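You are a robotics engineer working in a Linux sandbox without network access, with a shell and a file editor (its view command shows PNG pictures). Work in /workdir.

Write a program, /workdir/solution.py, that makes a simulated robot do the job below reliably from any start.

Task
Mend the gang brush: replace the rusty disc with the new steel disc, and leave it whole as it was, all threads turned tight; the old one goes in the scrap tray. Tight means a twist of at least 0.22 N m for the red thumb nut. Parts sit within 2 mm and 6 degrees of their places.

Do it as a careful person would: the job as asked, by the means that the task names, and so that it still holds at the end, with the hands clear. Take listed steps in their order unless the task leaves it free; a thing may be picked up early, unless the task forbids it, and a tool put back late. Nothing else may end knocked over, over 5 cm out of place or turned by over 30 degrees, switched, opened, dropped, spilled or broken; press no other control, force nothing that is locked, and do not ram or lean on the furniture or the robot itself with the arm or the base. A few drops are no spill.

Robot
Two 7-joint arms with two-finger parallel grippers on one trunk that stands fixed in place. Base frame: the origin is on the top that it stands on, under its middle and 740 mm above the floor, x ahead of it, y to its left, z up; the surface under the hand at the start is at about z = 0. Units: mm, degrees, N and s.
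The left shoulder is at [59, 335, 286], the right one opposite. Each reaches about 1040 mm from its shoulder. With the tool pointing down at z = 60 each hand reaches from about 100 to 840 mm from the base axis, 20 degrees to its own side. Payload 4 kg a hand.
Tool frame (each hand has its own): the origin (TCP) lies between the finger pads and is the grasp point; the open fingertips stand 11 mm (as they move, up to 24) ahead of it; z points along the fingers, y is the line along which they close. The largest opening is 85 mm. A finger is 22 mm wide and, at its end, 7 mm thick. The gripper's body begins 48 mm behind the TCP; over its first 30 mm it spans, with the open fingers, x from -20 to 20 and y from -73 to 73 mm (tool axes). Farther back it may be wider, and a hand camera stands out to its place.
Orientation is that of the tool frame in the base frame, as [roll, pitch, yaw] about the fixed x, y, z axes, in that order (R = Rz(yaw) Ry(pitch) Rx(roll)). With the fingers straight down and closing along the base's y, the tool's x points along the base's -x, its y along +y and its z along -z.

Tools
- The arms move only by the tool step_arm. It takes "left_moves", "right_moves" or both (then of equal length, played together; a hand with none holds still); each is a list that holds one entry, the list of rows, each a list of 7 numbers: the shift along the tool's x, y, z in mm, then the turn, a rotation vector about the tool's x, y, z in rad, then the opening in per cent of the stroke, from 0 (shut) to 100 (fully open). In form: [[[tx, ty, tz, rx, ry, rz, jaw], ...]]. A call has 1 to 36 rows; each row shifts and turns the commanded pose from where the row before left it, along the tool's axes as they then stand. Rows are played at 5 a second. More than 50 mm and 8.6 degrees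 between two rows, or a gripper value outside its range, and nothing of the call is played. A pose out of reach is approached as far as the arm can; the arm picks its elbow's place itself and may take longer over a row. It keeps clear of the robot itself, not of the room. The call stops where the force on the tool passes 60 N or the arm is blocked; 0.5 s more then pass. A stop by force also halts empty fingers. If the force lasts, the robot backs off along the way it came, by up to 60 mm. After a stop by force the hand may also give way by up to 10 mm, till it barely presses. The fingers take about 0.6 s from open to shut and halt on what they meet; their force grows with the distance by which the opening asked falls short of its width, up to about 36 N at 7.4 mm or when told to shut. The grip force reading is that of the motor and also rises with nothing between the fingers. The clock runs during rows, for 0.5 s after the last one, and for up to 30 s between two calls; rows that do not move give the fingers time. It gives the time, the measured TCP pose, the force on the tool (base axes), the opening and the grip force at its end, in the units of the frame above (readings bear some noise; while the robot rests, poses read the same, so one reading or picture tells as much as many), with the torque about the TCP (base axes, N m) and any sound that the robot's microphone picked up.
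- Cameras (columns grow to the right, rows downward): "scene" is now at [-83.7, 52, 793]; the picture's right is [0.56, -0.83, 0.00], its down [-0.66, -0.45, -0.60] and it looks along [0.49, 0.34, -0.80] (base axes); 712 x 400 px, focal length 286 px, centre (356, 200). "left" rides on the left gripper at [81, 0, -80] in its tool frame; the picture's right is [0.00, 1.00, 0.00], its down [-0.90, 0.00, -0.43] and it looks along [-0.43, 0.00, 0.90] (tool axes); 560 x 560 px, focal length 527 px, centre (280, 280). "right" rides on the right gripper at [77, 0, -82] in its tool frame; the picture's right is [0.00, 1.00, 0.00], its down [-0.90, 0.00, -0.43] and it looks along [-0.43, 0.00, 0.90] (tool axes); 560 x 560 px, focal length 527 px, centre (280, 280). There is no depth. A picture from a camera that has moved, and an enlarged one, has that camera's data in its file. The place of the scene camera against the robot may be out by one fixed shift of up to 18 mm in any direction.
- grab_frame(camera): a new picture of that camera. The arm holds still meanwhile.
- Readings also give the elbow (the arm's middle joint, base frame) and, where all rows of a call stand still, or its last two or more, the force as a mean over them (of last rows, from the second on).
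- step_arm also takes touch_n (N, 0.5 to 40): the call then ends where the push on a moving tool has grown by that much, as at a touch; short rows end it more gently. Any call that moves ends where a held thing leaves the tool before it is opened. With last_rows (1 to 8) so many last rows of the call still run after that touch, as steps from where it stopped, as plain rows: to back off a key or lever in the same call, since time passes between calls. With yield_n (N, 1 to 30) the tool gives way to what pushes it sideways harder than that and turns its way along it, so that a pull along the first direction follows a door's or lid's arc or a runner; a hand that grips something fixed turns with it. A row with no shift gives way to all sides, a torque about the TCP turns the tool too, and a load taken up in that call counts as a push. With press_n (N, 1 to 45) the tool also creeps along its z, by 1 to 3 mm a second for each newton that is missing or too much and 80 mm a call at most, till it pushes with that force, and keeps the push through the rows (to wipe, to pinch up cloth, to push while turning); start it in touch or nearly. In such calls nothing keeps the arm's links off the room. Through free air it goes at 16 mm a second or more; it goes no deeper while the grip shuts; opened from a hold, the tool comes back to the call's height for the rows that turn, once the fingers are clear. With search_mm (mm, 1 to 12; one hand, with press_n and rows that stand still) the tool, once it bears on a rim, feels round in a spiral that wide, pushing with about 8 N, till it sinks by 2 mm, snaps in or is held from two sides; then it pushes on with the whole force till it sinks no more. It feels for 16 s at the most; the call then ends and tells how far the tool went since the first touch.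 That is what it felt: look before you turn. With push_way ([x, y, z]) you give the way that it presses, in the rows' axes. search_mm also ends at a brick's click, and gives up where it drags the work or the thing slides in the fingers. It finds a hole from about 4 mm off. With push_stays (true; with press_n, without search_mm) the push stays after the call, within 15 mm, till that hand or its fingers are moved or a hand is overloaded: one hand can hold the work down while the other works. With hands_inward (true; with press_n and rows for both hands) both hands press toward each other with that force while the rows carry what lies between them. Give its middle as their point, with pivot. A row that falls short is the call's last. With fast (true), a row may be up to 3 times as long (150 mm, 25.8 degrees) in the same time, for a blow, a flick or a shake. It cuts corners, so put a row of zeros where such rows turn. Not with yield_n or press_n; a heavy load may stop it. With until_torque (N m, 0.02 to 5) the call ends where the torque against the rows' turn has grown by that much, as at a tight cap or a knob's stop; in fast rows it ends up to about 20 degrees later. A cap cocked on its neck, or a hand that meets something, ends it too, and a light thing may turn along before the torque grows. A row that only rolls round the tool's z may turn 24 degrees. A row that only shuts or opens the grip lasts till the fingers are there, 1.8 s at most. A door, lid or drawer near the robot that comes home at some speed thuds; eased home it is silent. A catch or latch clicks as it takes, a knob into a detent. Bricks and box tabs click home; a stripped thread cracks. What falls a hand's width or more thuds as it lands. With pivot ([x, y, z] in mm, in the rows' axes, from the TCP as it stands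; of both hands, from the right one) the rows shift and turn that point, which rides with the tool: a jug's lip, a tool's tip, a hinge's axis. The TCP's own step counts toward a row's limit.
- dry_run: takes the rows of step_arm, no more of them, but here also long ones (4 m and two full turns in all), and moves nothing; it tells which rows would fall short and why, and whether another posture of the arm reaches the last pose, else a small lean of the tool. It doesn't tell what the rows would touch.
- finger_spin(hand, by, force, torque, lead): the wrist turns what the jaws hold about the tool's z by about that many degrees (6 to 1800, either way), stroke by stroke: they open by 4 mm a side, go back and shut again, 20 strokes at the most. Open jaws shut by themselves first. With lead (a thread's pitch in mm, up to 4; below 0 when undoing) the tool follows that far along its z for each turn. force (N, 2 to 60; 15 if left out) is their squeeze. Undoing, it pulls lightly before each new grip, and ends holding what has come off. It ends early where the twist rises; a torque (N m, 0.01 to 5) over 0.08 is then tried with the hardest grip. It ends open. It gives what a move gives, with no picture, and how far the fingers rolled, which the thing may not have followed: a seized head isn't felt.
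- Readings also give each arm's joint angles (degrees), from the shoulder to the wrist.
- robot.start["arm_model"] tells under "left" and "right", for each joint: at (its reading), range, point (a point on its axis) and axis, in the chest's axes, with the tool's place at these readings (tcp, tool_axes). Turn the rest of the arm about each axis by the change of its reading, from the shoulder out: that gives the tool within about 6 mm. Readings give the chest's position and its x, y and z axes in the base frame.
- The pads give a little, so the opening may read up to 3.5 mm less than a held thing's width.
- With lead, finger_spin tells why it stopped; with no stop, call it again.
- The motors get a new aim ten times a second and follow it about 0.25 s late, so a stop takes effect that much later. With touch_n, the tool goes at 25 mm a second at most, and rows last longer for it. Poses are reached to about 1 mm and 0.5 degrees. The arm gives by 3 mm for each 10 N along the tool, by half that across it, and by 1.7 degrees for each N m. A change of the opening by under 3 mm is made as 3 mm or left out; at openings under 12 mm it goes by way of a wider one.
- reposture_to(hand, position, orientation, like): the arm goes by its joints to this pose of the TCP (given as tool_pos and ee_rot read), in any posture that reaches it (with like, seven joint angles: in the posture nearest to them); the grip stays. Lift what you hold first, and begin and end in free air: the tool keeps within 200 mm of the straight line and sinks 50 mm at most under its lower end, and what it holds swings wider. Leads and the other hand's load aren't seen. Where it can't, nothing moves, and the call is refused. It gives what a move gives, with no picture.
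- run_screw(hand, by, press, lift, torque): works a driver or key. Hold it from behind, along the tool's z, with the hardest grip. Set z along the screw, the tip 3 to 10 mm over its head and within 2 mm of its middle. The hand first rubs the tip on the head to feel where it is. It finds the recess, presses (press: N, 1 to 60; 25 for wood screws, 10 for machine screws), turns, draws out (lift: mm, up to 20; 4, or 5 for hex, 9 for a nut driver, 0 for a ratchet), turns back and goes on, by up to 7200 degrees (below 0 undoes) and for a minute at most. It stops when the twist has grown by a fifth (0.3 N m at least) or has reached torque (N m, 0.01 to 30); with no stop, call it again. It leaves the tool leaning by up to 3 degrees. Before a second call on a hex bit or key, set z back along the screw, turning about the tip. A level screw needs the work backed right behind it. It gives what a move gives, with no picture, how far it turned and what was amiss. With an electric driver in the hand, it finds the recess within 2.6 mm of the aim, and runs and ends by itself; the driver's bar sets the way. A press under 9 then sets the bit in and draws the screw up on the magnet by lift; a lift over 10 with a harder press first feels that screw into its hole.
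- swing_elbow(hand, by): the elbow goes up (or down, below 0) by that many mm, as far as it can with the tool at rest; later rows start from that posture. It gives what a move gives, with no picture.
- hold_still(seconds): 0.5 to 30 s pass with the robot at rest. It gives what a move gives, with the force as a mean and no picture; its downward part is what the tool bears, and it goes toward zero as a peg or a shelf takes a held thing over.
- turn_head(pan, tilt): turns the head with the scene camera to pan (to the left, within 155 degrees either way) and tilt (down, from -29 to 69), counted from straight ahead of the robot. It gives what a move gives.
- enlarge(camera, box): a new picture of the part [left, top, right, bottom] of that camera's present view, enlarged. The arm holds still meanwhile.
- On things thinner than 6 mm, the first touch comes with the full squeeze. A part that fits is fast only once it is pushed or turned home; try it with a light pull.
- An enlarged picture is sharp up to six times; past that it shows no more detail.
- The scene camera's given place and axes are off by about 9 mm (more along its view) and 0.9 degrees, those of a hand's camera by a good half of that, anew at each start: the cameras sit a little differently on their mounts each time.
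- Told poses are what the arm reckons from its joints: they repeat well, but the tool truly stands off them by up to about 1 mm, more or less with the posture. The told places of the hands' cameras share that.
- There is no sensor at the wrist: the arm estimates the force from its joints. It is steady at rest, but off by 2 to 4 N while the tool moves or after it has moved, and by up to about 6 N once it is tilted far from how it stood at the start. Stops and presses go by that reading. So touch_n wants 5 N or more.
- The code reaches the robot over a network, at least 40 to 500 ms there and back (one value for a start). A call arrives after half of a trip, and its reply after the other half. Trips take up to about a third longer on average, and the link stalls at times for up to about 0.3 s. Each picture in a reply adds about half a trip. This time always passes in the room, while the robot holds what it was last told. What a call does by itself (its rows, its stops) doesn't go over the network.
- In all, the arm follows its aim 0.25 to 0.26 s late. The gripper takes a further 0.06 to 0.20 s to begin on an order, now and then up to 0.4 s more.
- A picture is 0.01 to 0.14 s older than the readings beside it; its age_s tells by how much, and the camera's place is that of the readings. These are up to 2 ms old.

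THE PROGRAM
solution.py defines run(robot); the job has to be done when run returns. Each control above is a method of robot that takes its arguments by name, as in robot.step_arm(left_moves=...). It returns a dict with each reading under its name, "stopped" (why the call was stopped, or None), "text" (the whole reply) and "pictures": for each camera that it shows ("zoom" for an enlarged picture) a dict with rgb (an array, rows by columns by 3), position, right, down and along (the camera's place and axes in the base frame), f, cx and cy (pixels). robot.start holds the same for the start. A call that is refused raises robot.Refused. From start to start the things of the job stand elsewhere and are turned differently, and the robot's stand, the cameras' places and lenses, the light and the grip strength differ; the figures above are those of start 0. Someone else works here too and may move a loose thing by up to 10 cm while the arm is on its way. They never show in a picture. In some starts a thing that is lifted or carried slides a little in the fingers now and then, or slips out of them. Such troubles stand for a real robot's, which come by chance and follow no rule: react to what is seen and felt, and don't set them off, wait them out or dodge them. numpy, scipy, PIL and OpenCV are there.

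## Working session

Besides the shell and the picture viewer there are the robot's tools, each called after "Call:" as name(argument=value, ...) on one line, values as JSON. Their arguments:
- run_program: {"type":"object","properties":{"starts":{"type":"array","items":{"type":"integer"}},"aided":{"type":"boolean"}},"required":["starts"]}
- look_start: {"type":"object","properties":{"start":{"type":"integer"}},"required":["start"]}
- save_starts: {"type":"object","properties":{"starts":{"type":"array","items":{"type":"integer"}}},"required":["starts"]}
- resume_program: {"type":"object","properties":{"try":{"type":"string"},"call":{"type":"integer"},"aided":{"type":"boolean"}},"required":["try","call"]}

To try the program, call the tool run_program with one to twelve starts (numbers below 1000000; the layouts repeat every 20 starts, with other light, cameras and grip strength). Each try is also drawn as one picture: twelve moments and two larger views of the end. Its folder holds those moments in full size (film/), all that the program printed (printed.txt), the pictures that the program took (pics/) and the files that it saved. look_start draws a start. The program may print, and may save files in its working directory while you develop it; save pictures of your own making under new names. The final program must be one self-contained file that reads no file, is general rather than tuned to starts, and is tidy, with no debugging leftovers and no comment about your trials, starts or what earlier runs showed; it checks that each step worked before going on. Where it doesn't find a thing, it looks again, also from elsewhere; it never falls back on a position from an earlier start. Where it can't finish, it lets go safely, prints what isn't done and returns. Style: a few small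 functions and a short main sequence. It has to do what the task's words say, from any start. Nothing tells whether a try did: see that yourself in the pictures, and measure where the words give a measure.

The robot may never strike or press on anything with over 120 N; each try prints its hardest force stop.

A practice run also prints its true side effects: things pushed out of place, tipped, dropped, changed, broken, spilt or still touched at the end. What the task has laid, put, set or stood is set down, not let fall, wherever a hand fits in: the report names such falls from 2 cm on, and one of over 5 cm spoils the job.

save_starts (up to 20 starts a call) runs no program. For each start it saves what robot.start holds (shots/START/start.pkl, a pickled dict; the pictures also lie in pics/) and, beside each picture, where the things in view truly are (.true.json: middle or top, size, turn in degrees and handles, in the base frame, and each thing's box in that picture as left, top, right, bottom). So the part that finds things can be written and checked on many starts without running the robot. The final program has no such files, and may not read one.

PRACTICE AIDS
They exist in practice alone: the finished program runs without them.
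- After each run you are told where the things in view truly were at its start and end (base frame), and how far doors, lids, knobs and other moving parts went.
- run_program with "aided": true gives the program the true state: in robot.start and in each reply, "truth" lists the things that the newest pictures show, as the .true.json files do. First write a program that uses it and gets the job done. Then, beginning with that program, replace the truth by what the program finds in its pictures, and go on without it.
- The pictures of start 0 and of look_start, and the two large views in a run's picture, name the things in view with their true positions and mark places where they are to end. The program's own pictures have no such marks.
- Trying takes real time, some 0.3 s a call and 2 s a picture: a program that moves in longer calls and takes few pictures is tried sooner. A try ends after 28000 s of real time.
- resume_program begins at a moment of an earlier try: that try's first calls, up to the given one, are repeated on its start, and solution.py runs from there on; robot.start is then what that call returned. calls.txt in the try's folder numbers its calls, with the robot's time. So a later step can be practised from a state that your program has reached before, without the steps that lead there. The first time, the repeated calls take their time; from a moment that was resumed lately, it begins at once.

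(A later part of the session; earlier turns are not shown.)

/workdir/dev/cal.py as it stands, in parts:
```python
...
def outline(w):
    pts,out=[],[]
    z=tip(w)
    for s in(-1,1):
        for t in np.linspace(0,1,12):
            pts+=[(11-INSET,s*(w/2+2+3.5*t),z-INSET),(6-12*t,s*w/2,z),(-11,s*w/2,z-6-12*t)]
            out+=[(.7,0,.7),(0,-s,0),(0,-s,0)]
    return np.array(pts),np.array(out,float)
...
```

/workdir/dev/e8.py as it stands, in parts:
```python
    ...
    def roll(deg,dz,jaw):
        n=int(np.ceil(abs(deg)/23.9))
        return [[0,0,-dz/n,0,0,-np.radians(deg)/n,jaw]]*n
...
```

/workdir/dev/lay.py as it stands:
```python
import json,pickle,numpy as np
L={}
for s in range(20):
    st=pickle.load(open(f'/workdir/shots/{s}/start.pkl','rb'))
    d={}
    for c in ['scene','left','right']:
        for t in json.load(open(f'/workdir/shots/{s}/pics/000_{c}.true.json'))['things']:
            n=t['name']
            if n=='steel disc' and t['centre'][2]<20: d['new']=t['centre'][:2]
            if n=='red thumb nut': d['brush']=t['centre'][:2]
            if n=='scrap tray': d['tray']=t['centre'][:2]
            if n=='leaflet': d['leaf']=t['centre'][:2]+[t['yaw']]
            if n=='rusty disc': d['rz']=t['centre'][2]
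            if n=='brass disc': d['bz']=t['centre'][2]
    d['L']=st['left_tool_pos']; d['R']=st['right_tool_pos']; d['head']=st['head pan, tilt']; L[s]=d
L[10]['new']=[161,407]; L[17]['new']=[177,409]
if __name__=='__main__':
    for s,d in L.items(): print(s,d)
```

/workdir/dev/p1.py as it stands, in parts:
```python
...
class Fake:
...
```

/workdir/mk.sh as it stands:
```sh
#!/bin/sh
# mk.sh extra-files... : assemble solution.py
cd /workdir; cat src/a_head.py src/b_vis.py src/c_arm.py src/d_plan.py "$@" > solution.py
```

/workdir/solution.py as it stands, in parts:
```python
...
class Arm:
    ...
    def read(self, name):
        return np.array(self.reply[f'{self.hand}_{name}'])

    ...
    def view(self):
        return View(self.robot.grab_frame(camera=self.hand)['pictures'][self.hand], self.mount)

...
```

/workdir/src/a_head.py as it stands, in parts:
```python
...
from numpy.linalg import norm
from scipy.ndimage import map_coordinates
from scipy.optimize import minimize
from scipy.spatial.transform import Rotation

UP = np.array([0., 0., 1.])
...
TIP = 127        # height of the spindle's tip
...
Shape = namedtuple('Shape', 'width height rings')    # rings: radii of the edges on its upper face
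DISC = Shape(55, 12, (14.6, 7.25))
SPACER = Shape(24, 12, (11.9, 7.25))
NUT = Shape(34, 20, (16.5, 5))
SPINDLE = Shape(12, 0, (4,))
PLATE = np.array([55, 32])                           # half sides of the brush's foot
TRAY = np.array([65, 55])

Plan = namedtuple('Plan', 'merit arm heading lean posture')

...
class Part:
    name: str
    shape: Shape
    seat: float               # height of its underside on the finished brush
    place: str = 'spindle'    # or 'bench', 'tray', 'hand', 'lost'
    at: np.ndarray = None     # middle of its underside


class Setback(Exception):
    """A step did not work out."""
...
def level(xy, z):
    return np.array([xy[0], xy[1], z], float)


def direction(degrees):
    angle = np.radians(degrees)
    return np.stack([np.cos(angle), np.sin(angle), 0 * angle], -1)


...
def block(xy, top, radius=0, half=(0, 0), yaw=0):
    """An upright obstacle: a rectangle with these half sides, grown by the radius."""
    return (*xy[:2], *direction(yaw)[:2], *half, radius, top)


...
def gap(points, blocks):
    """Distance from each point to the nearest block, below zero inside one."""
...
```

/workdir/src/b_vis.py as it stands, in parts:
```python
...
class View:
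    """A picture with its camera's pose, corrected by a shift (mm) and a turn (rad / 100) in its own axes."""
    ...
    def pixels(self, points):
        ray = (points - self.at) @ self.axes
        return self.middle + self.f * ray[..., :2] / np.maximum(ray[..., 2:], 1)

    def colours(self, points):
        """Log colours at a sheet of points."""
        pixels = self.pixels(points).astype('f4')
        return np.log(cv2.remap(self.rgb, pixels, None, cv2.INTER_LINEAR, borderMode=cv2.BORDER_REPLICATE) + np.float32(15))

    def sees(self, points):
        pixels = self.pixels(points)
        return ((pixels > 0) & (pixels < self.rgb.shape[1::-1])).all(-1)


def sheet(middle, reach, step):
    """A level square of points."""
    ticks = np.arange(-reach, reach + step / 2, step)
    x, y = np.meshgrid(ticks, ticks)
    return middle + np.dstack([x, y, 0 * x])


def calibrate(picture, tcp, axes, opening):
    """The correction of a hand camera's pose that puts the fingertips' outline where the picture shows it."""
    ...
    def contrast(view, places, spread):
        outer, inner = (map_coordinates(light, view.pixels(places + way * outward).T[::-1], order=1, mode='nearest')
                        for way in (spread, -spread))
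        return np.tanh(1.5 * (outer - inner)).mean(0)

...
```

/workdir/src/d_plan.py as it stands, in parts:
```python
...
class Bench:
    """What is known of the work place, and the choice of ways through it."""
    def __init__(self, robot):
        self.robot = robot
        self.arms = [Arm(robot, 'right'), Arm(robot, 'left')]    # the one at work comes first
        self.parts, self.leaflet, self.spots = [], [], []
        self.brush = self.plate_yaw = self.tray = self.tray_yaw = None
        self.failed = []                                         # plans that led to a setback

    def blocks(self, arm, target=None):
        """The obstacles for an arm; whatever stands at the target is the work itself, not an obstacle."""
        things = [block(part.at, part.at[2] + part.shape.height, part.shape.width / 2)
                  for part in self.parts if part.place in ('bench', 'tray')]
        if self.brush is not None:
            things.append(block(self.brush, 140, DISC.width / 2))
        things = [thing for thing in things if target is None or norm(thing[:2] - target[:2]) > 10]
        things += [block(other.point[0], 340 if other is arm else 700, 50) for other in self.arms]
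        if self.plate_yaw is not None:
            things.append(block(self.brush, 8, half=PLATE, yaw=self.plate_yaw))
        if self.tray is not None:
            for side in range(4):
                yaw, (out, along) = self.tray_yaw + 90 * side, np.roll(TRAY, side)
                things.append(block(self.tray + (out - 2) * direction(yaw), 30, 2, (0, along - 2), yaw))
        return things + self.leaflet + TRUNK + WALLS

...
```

```bash
cd /workdir; python - <<'E'
import re
s=open('src/b_vis.py').read()
s=s.replace('''    ticks = np.arange(-reach, reach + step / 2, step)
    x, y = np.meshgrid(ticks, ticks)
''','''    count = int(reach / step)
    y, x = np.mgrid[-count:count + 1, -count:count + 1] * step
''')
s=s.replace('''    def sees(self, points):''','''    def tints(self, points):
        """Log ratios of red to green and of green to blue, which hardly change with the light."""
        return -np.diff(cv2.GaussianBlur(self.colours(points), (0, 0), 1))

    def sees(self, points):''')
s=s.rstrip('\n')+'''


def find(view, shape, tint, near, reach, others=()):
    """Score and place of the best match for a round part's upper face, at the height of near and clear of the others."""
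    step = .8 * (view.at[2] - near[2]) / view.f
    points = sheet(near, reach + shape.width / 2, step)
    dy, dx = np.gradient(cv2.GaussianBlur(view.colours(points), (0, 0), 1.2), axis=(0, 1))
    edges = ((dx + 1j * dy) ** 2).sum(2) / ((dx * dx + dy * dy).sum(2) + .06 ** 2)
    spokes = sheet(0, shape.width / 2 + 4 * step, step) @ [1, 1j, 0]

    def round_mean(image, radius, phase=0):
        ring = np.exp(-.5 * ((abs(spokes) - radius) / step) ** 2)
        return fftconvolve(image, ring / ring.sum() * np.exp(-1j * phase * np.angle(spokes)), 'same').real

    score = np.mean([round_mean(edges, radius, 2) for radius in shape.rings], 0)
    score *= view.sees(points) & (norm(points - near, axis=2) <= reach)
    if tint is not None:
        seen = np.dstack([round_mean(layer, .38 * shape.width) for layer in cv2.split(view.tints(points))])
        score *= norm(seen - tint, axis=2) < .22
    for other in others:
        score *= norm(points[..., :2] - other[:2], axis=2) > 15
    best = np.unravel_index(score.argmax(), score.shape)
    return score[best], points[best]

'''
open('src/b_vis.py','w').write(s)
s=open('src/a_head.py').read()
s=s.replace("from scipy.optimize import minimize\n","from scipy.optimize import minimize\nfrom scipy.signal import fftconvolve\n")
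open('src/a_head.py','w').write(s)
E
sh mk.sh
cat > dev/v2.py <<'E'
import sys; sys.path.insert(0,'/workdir')
from solution import *
import pickle,glob,json,time
np.set_printoptions(precision=2,suppress=True,linewidth=200)
d='/workdir/runs/007_start1/pics/'
def load(n):
    j=json.load(open(d+n+'_right.json')); j={k:np.array(v) if isinstance(v,list) else v for k,v in j.items()}; j['rgb']=cv2.imread(d+n+'_right.png')[...,::-1].copy(); return j
st=pickle.load(open('/workdir/shots/1/start.pkl','rb'))
m=calibrate(st['pictures']['right'],np.array(st['right_tool_pos']),Rotation.from_euler('xyz',st['right_ee_rot'],degrees=True).as_matrix(),85.2)
C=(183.85,282.84)
for n,sh,c in [('195',SPINDLE,(*C,127)),('182',SPINDLE,(*C,127)),('134',SPINDLE,(*C,127)),('132',SPACER,(*C,100)),('134',SPACER,(*C,100)),('138',SPACER,(*C,161)),('149',DISC,(*C,88)),('151',DISC,(*C,88)),('154',DISC,(*C,163)),('161',DISC,(70,191,12)),('164',SPACER,(*C,76)),('166',SPACER,(*C,76)),('170',SPACER,(*C,161)),
  ('174',DISC,(70,191,12)),('174',DISC,(138,165,12)),('174',SPACER,(90,120,12)),('176',SPACER,(90,120,12)),('176',DISC,(138,165,12)),('143',DISC,(270,195,12)),('180',DISC,(*C,64)),('182',DISC,(*C,64)),('185',DISC,(*C,163)),('189',DISC,(290,460,16)),('192',DISC,(290,460,16)),('195',DISC,(290,460,16)),('112',NUT,(270,279,20)),('138',NUT,(270,279,20)),('143',NUT,(270,279,20)),('104',NUT,(*C,141)),('195',DISC,(*C,64)),('180',SPACER,(*C,76)),('149',SPACER,(*C,100))]:
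    v=View(load(n),m); c=np.array(c,float); r=[find(v,sh,None,c+dz*UP,15) for dz in (-8,-4,-2,0,2,4,8)]; s,p=r[3]
    ring=p+.38*sh.width*direction(np.arange(0,360,5))[None]; col=v.colours(ring)[0].mean(0)
    print(n,sh.width,c,np.array([x[0] for x in r]),(p-c)[:2],'tint',-np.diff(col),col.mean().round(1))
print('false positives')
for f in sorted(glob.glob(d+'*right.png'))[3::2]:
    n=f.split('/')[-1][:3]; v=View(load(n),m); t=time.time(); o=[]
    if v.at[2]<200: continue
    for sh in (DISC,SPACER,NUT):
        c=v.at+v.axes[:,2]*(sh.height-v.at[2])/v.axes[2,2]; ex=[]
        for k in range(4):
            s,p=find(v,sh,None,c,200,ex); ex.append(p); o.append('%.2f(%d,%d)'%(s,*p[:2]))
        o.append('|')
    print(n,*o,'%.2f'%((time.time()-t)/12))
E
python dev/v2.py
```

```text
195 12 [183.85 282.84 127.  ] [0.89 0.91 0.92 0.92 0.92 0.92 0.91] [-1.25 -0.75] tint [0.04 0.09] 4.6
182 12 [183.85 282.84 127.  ] [0.42 0.73 0.89 0.92 0.81 0.61 0.59] [-0.5  -0.69] tint [0.08 0.12] 4.6
134 12 [183.85 282.84 127.  ] [0.77 0.89 0.92 0.94 0.93 0.91 0.8 ] [-0.63 -0.63] tint [0.07 0.11] 4.6
132 24 [183.85 282.84 100.  ] [0.84 0.84 0.83 0.8  0.77 0.73 0.66] [-0.87 -0.58] tint [-0.05 -0.03] 4.4
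134 24 [183.85 282.84 100.  ] [0.84 0.87 0.87 0.84 0.76 0.7  0.59] [-0.6 -0.8] tint [-0.05 -0.03] 4.3
138 24 [183.85 282.84 161.  ] [0.78 0.75 0.73 0.65 0.52 0.38 0.32] [-2.16 -1.18] tint [-0.05 -0.03] 4.2
149 55 [183.85 282.84  88.  ] [0.74 0.83 0.86 0.86 0.85 0.82 0.72] [-1.23  0.  ] tint [0.15 0.6 ] 4.7
151 55 [183.85 282.84  88.  ] [0.55 0.63 0.76 0.84 0.83 0.74 0.57] [-0.59 -0.39] tint [0.15 0.58] 4.6
154 55 [183.85 282.84 163.  ] [0.62 0.82 0.9  0.9  0.81 0.74 0.48] [-0.97  0.78] tint [0.15 0.58] 4.6
161 55 [ 70. 191.  12.] [0.79 0.9  0.92 0.93 0.91 0.87 0.74] [-0.57 -0.57] tint [0.15 0.62] 4.8
164 24 [183.85 282.84  76.  ] [0.7  0.7  0.69 0.68 0.66 0.65 0.6 ] [-0.98  0.  ] tint [-0.05 -0.03] 4.5
166 24 [183.85 282.84  76.  ] [0.68 0.64 0.61 0.59 0.54 0.54 0.54] [-1.2 -0.4] tint [-0.04 -0.02] 4.2
170 24 [183.85 282.84 161.  ] [0.69 0.65 0.63 0.6  0.51 0.39 0.33] [-0.2  -0.39] tint [-0.05 -0.03] 4.2
174 55 [ 70. 191.  12.] [0.54 0.56 0.58 0.63 0.65 0.62 0.51] [-0.4 -0.6] tint [0.15 0.6 ] 4.9
174 55 [138. 165.  12.] [0.62 0.73 0.85 0.9  0.87 0.76 0.47] [-0.8 -0.4] tint [-0.05 -0.03] 5.1
174 24 [ 90. 120.  12.] [0.71 0.75 0.77 0.81 0.78 0.67 0.4 ] [-0.4  0. ] tint [-0.06 -0.03] 4.4
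176 24 [ 90. 120.  12.] [0.71 0.77 0.8  0.82 0.82 0.8  0.7 ] [-0.29  0.29] tint [-0.05 -0.03] 4.5
176 55 [138. 165.  12.] [0.77 0.88 0.91 0.92 0.92 0.89 0.76] [-0.58  0.  ] tint [-0.06 -0.03] 5.1
143 55 [270. 195.  12.] [0.87 0.91 0.91 0.92 0.91 0.9  0.84] [0.   1.11] tint [-0.06 -0.03] 5.0
180 55 [183.85 282.84  64.  ] [0.53 0.55 0.57 0.59 0.6  0.61 0.61] [-0.68  0.34] tint [0.29 0.14] 4.2
182 55 [183.85 282.84  64.  ] [0.27 0.3  0.33 0.38 0.43 0.46 0.49] [-0.78 -0.78] tint [0.27 0.14] 4.1
185 55 [183.85 282.84 163.  ] [0.36 0.37 0.37 0.4  0.38 0.35 0.2 ] [-0.58  0.58] tint [0.27 0.14] 4.1
189 55 [290. 460.  16.] [0.34 0.38 0.42 0.46 0.45 0.4  0.24] [-0.59 -0.2 ] tint [0.28 0.15] 4.3
192 55 [290. 460.  16.] [0.44 0.53 0.56 0.58 0.58 0.57 0.49] [-0.86  0.  ] tint [0.29 0.15] 4.2
195 55 [290. 460.  16.] [0.67 0.68 0.69 0.69 0.69 0.68 0.66] [-1.67 -0.84] tint [0.29 0.14] 4.2
112 34 [270. 279.  20.] [0.4  0.53 0.58 0.57 0.58 0.58 0.5 ] [-1.13  0.32] tint [0.88 0.09] 4.3
138 34 [270. 279.  20.] [0.84 0.85 0.85 0.84 0.84 0.83 0.81] [-1.23  0.  ] tint [0.77 0.04] 4.8
143 34 [270. 279.  20.] [0.83 0.85 0.85 0.84 0.83 0.82 0.78] [-1.07  0.  ] tint [0.79 0.05] 4.9
104 34 [183.85 282.84 141.  ] [0.32 0.4  0.51 0.63 0.58 0.49 0.52] [ 0.   -1.47] tint [0.83 0.08] 4.2
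195 55 [183.85 282.84  64.  ] [0.76 0.81 0.83 0.85 0.86 0.86 0.84] [-1.73 -0.69] tint [-0.1  -0.06] 4.6
180 24 [183.85 282.84  76.  ] [0.37 0.36 0.36 0.37 0.37 0.38 0.39] [-0.65 -0.32] tint [0.33 0.2 ] 4.4
149 24 [183.85 282.84 100.  ] [0.44 0.43 0.42 0.41 0.39 0.38 0.38] [-1.16  0.  ] tint [0.1  0.54] 5.1
false positives
115 0.37(214,316) 0.30(168,286) 0.24(273,280) 0.23(149,250) | 0.41(214,317) 0.29(168,285) 0.24(260,276) 0.23(148,250) | 0.36(269,278) 0.31(169,289) 0.25(300,259) 0.24(67,302) | 0.53
121 0.32(268,278) 0.31(215,316) 0.23(228,289) 0.23(161,281) | 0.30(215,317) 0.27(154,302) 0.27(228,289) 0.24(213,266) | 0.84(268,279) 0.26(225,293) 0.26(217,315) 0.26(158,305) | 0.51
129 0.92(269,195) 0.34(215,316) 0.33(149,250) 0.29(269,279) | 0.48(270,195) 0.45(215,317) 0.34(149,250) 0.25(155,345) | 0.84(269,278) 0.29(268,198) 0.22(193,306) 0.20(161,341) | 1.26
134 0.43(182,287) 0.29(269,278) 0.27(218,288) 0.27(216,315) | 0.63(183,283) 0.30(215,316) 0.27(149,249) 0.25(210,263) | 0.83(268,278) 0.39(185,287) 0.26(206,307) 0.23(149,254) | 0.98
143 0.92(270,195) 0.49(196,155) 0.37(149,252) 0.30(270,281) | 0.78(196,155) 0.48(270,195) 0.35(149,252) 0.26(181,343) | 0.84(269,278) 0.31(266,196) 0.28(176,336) 0.27(127,174) | 0.77
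149 0.47(182,282) 0.35(149,250) 0.32(216,315) 0.23(273,281) | 0.57(183,281) 0.42(215,317) 0.36(150,249) 0.25(157,267) | 0.36(268,279) 0.35(184,280) 0.25(64,301) 0.24(300,260) | 0.56
154 0.69(182,282) 0.26(200,242) 0.25(142,260) 0.24(222,259) | 0.58(182,280) 0.25(265,248) 0.25(198,242) 0.24(93,279) | 0.50(181,283) 0.35(268,279) 0.24(194,331) 0.23(167,240) | 0.58
161 0.92(69,190) 0.29(152,252) 0.21(155,179) 0.21(89,198) | 0.48(69,190) 0.33(152,252) 0.21(89,197) 0.20(191,324) | 0.26(71,192) 0.21(147,249) 0.20(111,164) 0.19(170,301) | 1.32
166 0.42(184,284) 0.34(150,249) 0.32(216,314) 0.27(270,276) | 0.39(180,282) 0.37(216,314) 0.32(149,250) 0.27(168,307) | 0.78(268,278) 0.35(181,283) 0.22(189,311) 0.20(153,249) | 1.30
180 0.48(183,281) 0.37(216,314) 0.36(149,250) 0.24(260,280) | 0.49(183,280) 0.43(216,316) 0.38(150,250) 0.27(206,271) | 0.34(184,283) 0.32(268,278) 0.24(65,302) 0.23(298,261) | 0.57
185 0.61(182,282) 0.26(164,323) 0.22(227,306) 0.21(93,279) | 0.52(180,284) 0.32(163,325) 0.25(265,248) 0.24(93,279) | 0.40(180,282) 0.36(268,279) 0.26(229,305) 0.24(162,326) | 0.60
192 0.52(288,459) 0.23(308,469) 0.20(307,448) 0.20(283,438) | 0.32(288,459) 0.20(302,441) 0.19(283,438) 0.19(308,469) | 0.21(302,478) 0.21(280,480) 0.20(211,454) 0.18(287,460) | 1.25
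197 0.83(136,165) 0.76(268,195) 0.69(68,190) 0.53(195,155) | 0.77(195,155) 0.48(136,165) 0.46(68,190) 0.43(268,195) | 0.80(267,278) 0.37(191,303) 0.33(190,154) 0.31(264,191) | 0.84
```

```bash
cd /workdir; sed -i 's/score = np.mean(\[round_mean(edges, radius, 2) for radius in shape.rings\], 0)/score = np.mean([np.sign(radius) * round_mean(edges, abs(radius), 2) for radius in shape.rings], 0)/; s/+ .06 \*\* 2)/+ .035 ** 2)/' src/b_vis.py; sed -i 's/DISC = Shape(55, 12, (14.6, 7.25))/DISC = Shape(55, 12, (14.6, 7.25, -21))/' src/a_head.py; sh mk.sh; python dev/v2.py | cut -c1-200; python - <<'E'
import pickle
st=pickle.load(open('/workdir/shots/1/start.pkl','rb')); print(st['arm_model']['left']['range'],st['arm_model']['right']['range'])
E
```

```text
195 12 [183.85 282.84 127.  ] [0.95 0.96 0.96 0.97 0.97 0.96 0.95] [-1.25 -0.75] tint [0.04 0.09] 4.6
182 12 [183.85 282.84 127.  ] [0.45 0.84 0.94 0.96 0.88 0.72 0.69] [-0.5  -0.69] tint [0.08 0.12] 4.6
134 12 [183.85 282.84 127.  ] [0.87 0.95 0.96 0.97 0.97 0.95 0.87] [-0.63 -0.63] tint [0.07 0.11] 4.6
132 24 [183.85 282.84 100.  ] [0.91 0.91 0.9  0.88 0.86 0.82 0.76] [-0.87 -0.58] tint [-0.05 -0.03] 4.4
134 24 [183.85 282.84 100.  ] [0.91 0.92 0.92 0.9  0.85 0.79 0.64] [-0.6 -0.8] tint [-0.05 -0.03] 4.3
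138 24 [183.85 282.84 161.  ] [0.85 0.82 0.8  0.72 0.59 0.44 0.35] [-2.16 -1.18] tint [-0.05 -0.03] 4.2
149 55 [183.85 282.84  88.  ] [0.68 0.72 0.73 0.74 0.73 0.71 0.66] [-0.92  0.  ] tint [0.15 0.6 ] 4.7
151 55 [183.85 282.84  88.  ] [0.54 0.63 0.7  0.74 0.74 0.68 0.57] [-0.59 -0.39] tint [0.15 0.58] 4.6
154 55 [183.85 282.84 163.  ] [0.58 0.73 0.76 0.75 0.71 0.67 0.51] [-0.97  0.78] tint [0.15 0.58] 4.6
161 55 [ 70. 191.  12.] [0.71 0.77 0.78 0.78 0.76 0.74 0.67] [-0.57 -0.57] tint [0.15 0.62] 4.8
164 24 [183.85 282.84  76.  ] [0.84 0.84 0.83 0.83 0.81 0.8  0.74] [-0.98  0.  ] tint [-0.05 -0.03] 4.5
166 24 [183.85 282.84  76.  ] [0.78 0.75 0.71 0.69 0.64 0.65 0.66] [-1.2 -0.4] tint [-0.04 -0.02] 4.2
170 24 [183.85 282.84 161.  ] [0.8  0.74 0.72 0.68 0.58 0.45 0.39] [-0.2  -0.39] tint [-0.05 -0.03] 4.2
174 55 [ 70. 191.  12.] [0.54 0.56 0.58 0.62 0.64 0.62 0.56] [-0.4 -0.6] tint [0.15 0.6 ] 4.9
174 55 [138. 165.  12.] [0.58 0.69 0.75 0.76 0.74 0.68 0.51] [-0.8 -0.4] tint [-0.05 -0.03] 5.1
174 24 [ 90. 120.  12.] [0.83 0.86 0.87 0.9  0.88 0.78 0.48] [-0.4  0. ] tint [-0.06 -0.03] 4.4
176 24 [ 90. 120.  12.] [0.84 0.88 0.9  0.91 0.91 0.9  0.83] [-0.29  0.29] tint [-0.05 -0.03] 4.5
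176 55 [138. 165.  12.] [0.69 0.74 0.75 0.76 0.76 0.74 0.67] [-0.58  0.  ] tint [-0.06 -0.03] 5.1
143 55 [270. 195.  12.] [0.74 0.76 0.76 0.76 0.76 0.75 0.72] [0.   1.11] tint [-0.06 -0.03] 5.0
180 55 [183.85 282.84  64.  ] [0.56 0.59 0.61 0.62 0.63 0.64 0.62] [-1.03  0.  ] tint [0.28 0.14] 4.2
182 55 [183.85 282.84  64.  ] [0.35 0.38 0.42 0.46 0.49 0.52 0.51] [-1.17 -1.17] tint [0.27 0.13] 4.1
185 55 [183.85 282.84 163.  ] [0.45 0.48 0.5  0.52 0.5  0.45 0.31] [-0.58  0.58] tint [0.27 0.14] 4.1
189 55 [290. 460.  16.] [0.45 0.5  0.54 0.56 0.56 0.51 0.35] [-0.59  0.  ] tint [0.29 0.15] 4.3
192 55 [290. 460.  16.] [0.53 0.61 0.63 0.63 0.63 0.61 0.55] [-0.86  0.  ] tint [0.29 0.15] 4.2
195 55 [290. 460.  16.] [0.63 0.64 0.65 0.65 0.65 0.64 0.63] [-1.67 -0.84] tint [0.29 0.14] 4.2
112 34 [270. 279.  20.] [0.47 0.64 0.67 0.65 0.68 0.67 0.56] [-1.13  0.32] tint [0.88 0.09] 4.3
138 34 [270. 279.  20.] [0.92 0.92 0.92 0.91 0.91 0.9  0.89] [-1.23  0.  ] tint [0.77 0.04] 4.8
143 34 [270. 279.  20.] [0.91 0.91 0.91 0.91 0.91 0.9  0.87] [-1.07  0.  ] tint [0.79 0.05] 4.9
104 34 [183.85 282.84 141.  ] [0.35 0.45 0.59 0.71 0.65 0.55 0.57] [ 0.   -1.47] tint [0.83 0.08] 4.2
195 55 [183.85 282.84  64.  ] [0.52 0.55 0.55 0.56 0.57 0.58 0.58] [-1.73 -0.69] tint [-0.1  -0.06] 4.6
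180 24 [183.85 282.84  76.  ] [0.46 0.46 0.45 0.45 0.46 0.47 0.48] [ 0.   -0.97] tint [0.33 0.2 ] 4.4
149 24 [183.85 282.84 100.  ] [0.47 0.46 0.45 0.44 0.43 0.42 0.43] [-1.16  0.  ] tint [0.1  0.54] 5.1
false positives
115 0.30(214,316) 0.23(169,286) 0.20(300,228) 0.19(57,273) | 0.49(216,315) 0.34(169,285) 0.29(148,251) 0.29(260,276) | 0.40(269,278) 0.33(169,289) 0.29(148,251) 0.28(300,259) | 0.62
121 0.26(214,317) 0.20(199,332) 0.18(220,465) 0.18(160,275) | 0.35(215,317) 0.31(154,302) 0.31(228,289) 0.28(213,266) | 0.92(268,279) 0.32(215,315) 0.30(225,293) 0.28(158,305) | 0.57
129 0.72(269,195) 0.27(149,250) 0.26(215,316) 0.21(162,321) | 0.51(270,195) 0.50(215,317) 0.42(149,250) 0.33(154,345) | 0.91(269,278) 0.31(266,193) 0.26(161,341) 0.26(201,318) | 1.31
134 0.26(185,278) 0.22(218,288) 0.20(216,316) 0.20(170,315) | 0.69(183,283) 0.35(215,316) 0.32(150,249) 0.29(210,263) | 0.90(268,278) 0.44(184,288) 0.29(206,307) 0.26(149,253) | 0.98
143 0.76(270,195) 0.41(196,155) 0.27(149,252) 0.21(269,174) | 0.89(196,155) 0.49(270,195) 0.43(149,252) 0.31(181,343) | 0.91(269,278) 0.36(197,153) 0.32(268,196) 0.31(176,336) | 0.87
149 0.27(150,249) 0.26(215,317) 0.21(175,281) 0.20(301,228) | 0.61(182,281) 0.50(215,317) 0.44(150,249) 0.31(157,267) | 0.39(184,280) 0.39(268,279) 0.27(64,301) 0.26(301,259) | 0.69
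154 0.54(182,282) 0.19(200,242) 0.18(142,258) 0.16(288,400) | 0.67(182,280) 0.30(198,242) 0.29(265,248) 0.28(93,279) | 0.56(181,283) 0.41(268,279) 0.31(194,330) 0.29(167,240) | 0.62
161 0.78(69,190) 0.24(197,324) 0.20(152,252) 0.18(141,154) | 0.49(69,190) 0.40(152,252) 0.27(89,197) 0.25(198,325) | 0.27(71,192) 0.24(147,249) 0.23(111,164) 0.21(170,301) | 1.36
166 0.32(184,284) 0.27(150,249) 0.26(214,316) 0.21(168,307) | 0.46(181,282) 0.43(216,314) 0.38(149,250) 0.32(168,307) | 0.83(268,278) 0.42(181,283) 0.26(189,311) 0.25(178,254) | 1.54
180 0.41(183,282) 0.30(216,315) 0.29(149,250) 0.23(205,270) | 0.58(184,280) 0.51(216,316) 0.46(150,250) 0.34(206,271) | 0.40(181,281) 0.35(268,278) 0.27(185,255) 0.26(65,302) | 0.64
185 0.48(182,282) 0.19(163,323) 0.16(92,279) 0.15(266,247) | 0.62(180,283) 0.37(163,324) 0.29(227,306) 0.28(265,248) | 0.47(180,282) 0.41(268,279) 0.29(162,326) 0.29(229,305) | 0.62
192 0.60(289,460) 0.19(307,447) 0.19(308,469) 0.18(267,463) | 0.40(288,459) 0.25(305,445) 0.25(283,438) 0.24(267,456) | 0.26(287,458) 0.24(280,480) 0.24(302,478) 0.22(267,453) | 1.51
197 0.65(136,165) 0.63(268,195) 0.57(68,190) 0.42(195,155) | 0.87(195,155) 0.49(136,165) 0.48(238,419) 0.48(68,190) | 0.88(267,278) 0.44(190,154) 0.42(191,304) 0.34(71,186) | 0.85
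[[-175.0, 175.0], [-126.0, 126.0], [-175.0, 175.0], [2.0, 145.0], [-175.0, 175.0], [-117.0, 117.0], [-175.0, 175.0]] [[-175.0, 175.0], [-126.0, 126.0], [-175.0, 175.0], [2.0, 145.0], [-175.0, 175.0], [-117.0, 117.0], [-175.0, 175.0]]
```

```bash
cd /workdir; python - <<'E'
s=open('src/a_head.py').read()
s=s.replace("from scipy.ndimage import map_coordinates\n","from scipy import ndimage\n")
s=s.replace("(14.6, 7.25, -21)","(14.6, 7.25)")
s=s.replace('''Plan = namedtuple''','''TINTS = {'grey': (-.05, -.03), 'brass': (.15, .6), 'rusty': (.28, .14), 'red': (.8, .06)}

Plan = namedtuple''').replace("TRAY = np.array([65, 55])\n\nTINTS","TRAY = np.array([65, 55])\nTINTS")
s=s.replace('''    shape: Shape
''','''    shape: Shape
    colour: str
''')
open('src/a_head.py','w').write(s)
s=open('src/b_vis.py').read()
s=s.replace("(map_coordinates(light, view.pixels(places + way * outward).T[::-1], order=1, mode='nearest')\n                        for","(ndimage.map_coordinates(light, view.pixels(places + way * outward).T[::-1], order=1)\n                        for")
s=s[:s.index('def find(')]+'''def find(view, shape, colour, near, reach, others=()):
    """The middle of a round part's upper face, within reach of near and at its height, or None."""
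    step = .8 * (view.at[2] - near[2]) / view.f
    points = sheet(near, reach + shape.width / 2, step)
    dy, dx = np.gradient(cv2.GaussianBlur(view.colours(points), (0, 0), 1.2), axis=(0, 1))
    edges = ((dx + 1j * dy) ** 2).sum(2) / ((dx * dx + dy * dy).sum(2) + .035 ** 2)
    spokes = sheet(0, shape.width / 2 + 4 * step, step) @ [1, 1j, 0]

    def round_mean(image, radius, phase=0):
        """Mean on the circle round each point; of edges, with phase 2: 1 if they run along it, -1 if across."""
        ring = np.exp(-.5 * ((abs(spokes) - radius) / step) ** 2)
        return fftconvolve(image, ring / ring.sum() * np.exp(-1j * phase * np.angle(spokes)), 'same').real

    away, body = norm(points - near, axis=2), .38 * shape.width
    score = np.mean([round_mean(edges, radius, 2) for radius in shape.rings], 0) - .15 * (away > 12)
    score *= view.sees(points) & (away <= reach)
    if shape == DISC:
        score *= round_mean(edges, body, 2) < -.12
    if colour:
        tint = np.dstack([round_mean(layer, body) for layer in cv2.split(view.tints(points))])
        score *= norm(tint - TINTS[colour], axis=2) == np.min([norm(tint - each, axis=2) for each in TINTS.values()], 0)
    for other in others:
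        score *= norm(points[..., :2] - other[:2], axis=2) > 15
    return points.reshape(-1, 3)[score.argmax()] if score.max() > .45 else None


def largest(mask):
    labels = ndimage.label(mask)[0]
    return mask & (labels == np.bincount(labels.ravel(), mask.ravel()).argmax())


def hull(mask):
    if not mask.any():
        return mask
    return cv2.fillConvexPoly(np.zeros_like(mask, 'u1'), cv2.convexHull(cv2.findNonZero(mask.astype('u1'))), 1) > 0


def lone_patch(mask, within, size):
    """Index of the patch of about that many pixels across that stands most on its own."""
    inner, outer = (ndimage.uniform_filter(mask * 1., int(share * size) | 1) for share in (.8, 1.8))
    return np.unravel_index((within * inner * (1 - outer) ** 2).argmax(), mask.shape)


def find_tray(view, near, reach):
    """Middle, yaw and half sides of what is seen of the tray, which is red at both its foot and its rim."""
    points = sheet(level(near, 0), reach, 2)
    red = largest(view.sees(points) & (view.tints(points)[..., 0] > .5) & (view.tints(points + 30 * UP)[..., 0] > .5))
    if not red.any():
        raise Setback('the scrap tray is not in view')
    middle, sides, yaw = cv2.minAreaRect(points[red][:, :2].astype('f4'))
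    return level(middle, 4), yaw + 90 * (sides[0] < sides[1]), np.sort(sides)[::-1] / 2


def find_plate_yaw(view, brush):
    """The yaw at which the brush's foot would cover the least bare wood."""
    points = sheet(level(brush, 8), norm(PLATE), 1)
    wood = points[view.tints(points).sum(2) > .2]
    return min(range(0, 180, 3), key=lambda yaw: (gap(wood, [block(brush, 20, half=PLATE, yaw=yaw)]) < 0).sum())


def leaflet_blocks(outline, brush):
    """Steps that enclose the standing leaflet; the long side of its outline next to the brush is its foot."""
    corners = cv2.approxPolyDP(cv2.convexHull(outline[:, :2].astype('f4')), 12, True)[:, 0]
    sides = [(a, b) for a, b in zip(corners, np.roll(corners, -1, 0)) if norm(b - a) > 250]
    if not sides:
        return []
    a, b = min(sides, key=lambda side: norm(np.mean(side, 0) - brush[:2]))
    yaw = np.degrees(np.arctan2(*(b - a)[::-1]))
    return [block(level(a + b, 0) / 2 + (96 + z / 4) * direction(yaw + 90), z + 55, 10, (norm(b - a) / 2, 96 - z / 4), yaw)
            for z in range(0, 260, 53)]

'''
open('src/b_vis.py','w').write(s)

s=open('src/d_plan.py').read()
s=s.replace('''        self.parts, self.leaflet, self.spots = [], [], []
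''','''        self.parts, self.leaflet = [], []
        self.top = self.spots = None                             # points of the bench top: all, and those with room round them
''')
s=s.replace('''    def blocks(self''','''    def map(self, view):
        """Lay out the bench from the scene camera; gives the likeliest place of a loose disc."""
        step = 4
        points = sheet(np.array([250, 250, 0]), 600, step)
        tint, seen = view.tints(points), view.sees(points)
        tint -= np.median(tint[seen & (abs(norm(points, axis=2) - 140) < 40)], 0)
        wood = ndimage.binary_opening(seen & (abs(tint) < .08).all(2), iterations=2)
        wood &= largest(ndimage.binary_dilation(wood, iterations=10))
        top = hull(wood)
        pale = ndimage.binary_fill_holes(top & ~wood & (abs(tint[..., 0] + .12) < .12))
        leaflet = largest(ndimage.binary_opening(pale, iterations=12))
        leaflet = pale & ndimage.binary_dilation(leaflet, iterations=40, mask=pale)
        nut = points[lone_patch(tint[..., 0] > .3, top & ~leaflet, 44 / step)]
        self.brush = level(nut + (view.at - nut) * TIP / view.at[2], 0)
        self.tray, self.tray_yaw, _ = find_tray(view, self.brush, 400)
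        self.leaflet = leaflet_blocks(points[leaflet], self.brush)
        room = step * ndimage.distance_transform_edt(wood)
        self.top, self.spots = (points[::5, ::5][mask[::5, ::5]] for mask in (top, room > 50))
        self.dbg = wood, top, leaflet
        return points[lone_patch(~wood, top & ~leaflet, DISC.width / step)]

    def blocks(self''')
open('src/d_plan.py','w').write(s)
E
sh mk.sh; cat > dev/v3.py <<'E'
import sys; sys.path.insert(0,'/workdir')
from solution import *
import pickle,glob,time
from lay import L
from p1 import Fake,leaflet
np.set_printoptions(precision=0,suppress=True,linewidth=200)
rows=[]
for s in (0,5,6,10,12,14,15,17):
    v=View(pickle.load(open(f'/workdir/runs/014_start{s}/g1.pkl','rb'))['scene']); b=Bench(Fake(pickle.load(open(f'/workdir/shots/{s}/start.pkl','rb')))); d=L[s]
    t=time.time(); b.map(v); e=level(d['brush'],0)-b.brush; v.at+=e; h=b.map(v)
    lf=np.array(b.leaflet[0]); tr=np.array(leaflet(d['leaf'][:2],d['leaf'][2])[0])
    print(s,'err',e[:2],'tray',b.tray[:2]-d['brush']-[106,177],round(b.tray_yaw),'hint',h[:2]-d['new'],'leaf',lf[:2]-tr[:2],round(np.degrees(np.arctan2(lf[3],lf[2]))-d['leaf'][2])%180,lf[4].round(),len(b.spots),'%.2f'%(time.time()-t))
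    G=sheet(np.array([250,250,0]),600,4); im=np.clip(np.exp(v.colours(G))-15,0,255).astype('u1')[...,::-1].copy()
    for m,c in zip(b.dbg+(gap(G,b.leaflet[:1])<0,gap(G,[tuple(tr)])<0),((0,255,0),(255,0,0),(0,0,255),(0,255,255),(255,255,255))): cv2.drawContours(im,cv2.findContours(m.astype('u1'),cv2.RETR_LIST,cv2.CHAIN_APPROX_NONE)[0],-1,c)
    for p in b.spots: im[int((p[1]+350)/4),int((p[0]+350)/4)]=0
    rows.append(cv2.resize(im,None,fx=1.5,fy=1.5))
cv2.imwrite('/tmp/m.png',np.vstack([np.hstack(rows[:4]),np.hstack(rows[4:])]))
E
cd dev; python v3.py
```

```text
0 err [ 5. 13.] tray [ 5. -2.] 45 hint [ -91. -404.] leaf [10.  2.] 0 212.0 236 0.34
5 err [1. 2.] tray [ 7. -8.] 47 hint [0. 0.] leaf [11.  5.] 3 209.0 105 0.41
6 err [8. 6.] tray [-1. -3.] 45 hint [-8. -9.] leaf [ 3. -2.] 2 210.0 233 0.25
10 err [ 12. -17.] tray [3. 7.] 45 hint [ -71 -417] leaf [ 2. 13.] 0 211.0 455 0.26
12 err [ 9. 17.] tray [ -6. -21.] 45 hint [20.  2.] leaf [11.  9.] 0 207.0 492 0.21
14 err [1. 9.] tray [1. 1.] 46 hint [-1. -6.] leaf [24. 17.] 0 209.0 217 0.20
15 err [-21.  -3.] tray [10.  0.] 46 hint [-2.  2.] leaf [ 1. -1.] 0 212.0 162 0.21
17 err [29. 23.] tray [-7. -4.] 45 hint [149  -7] leaf [16.  8.] 1 222.0 371 0.22
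```

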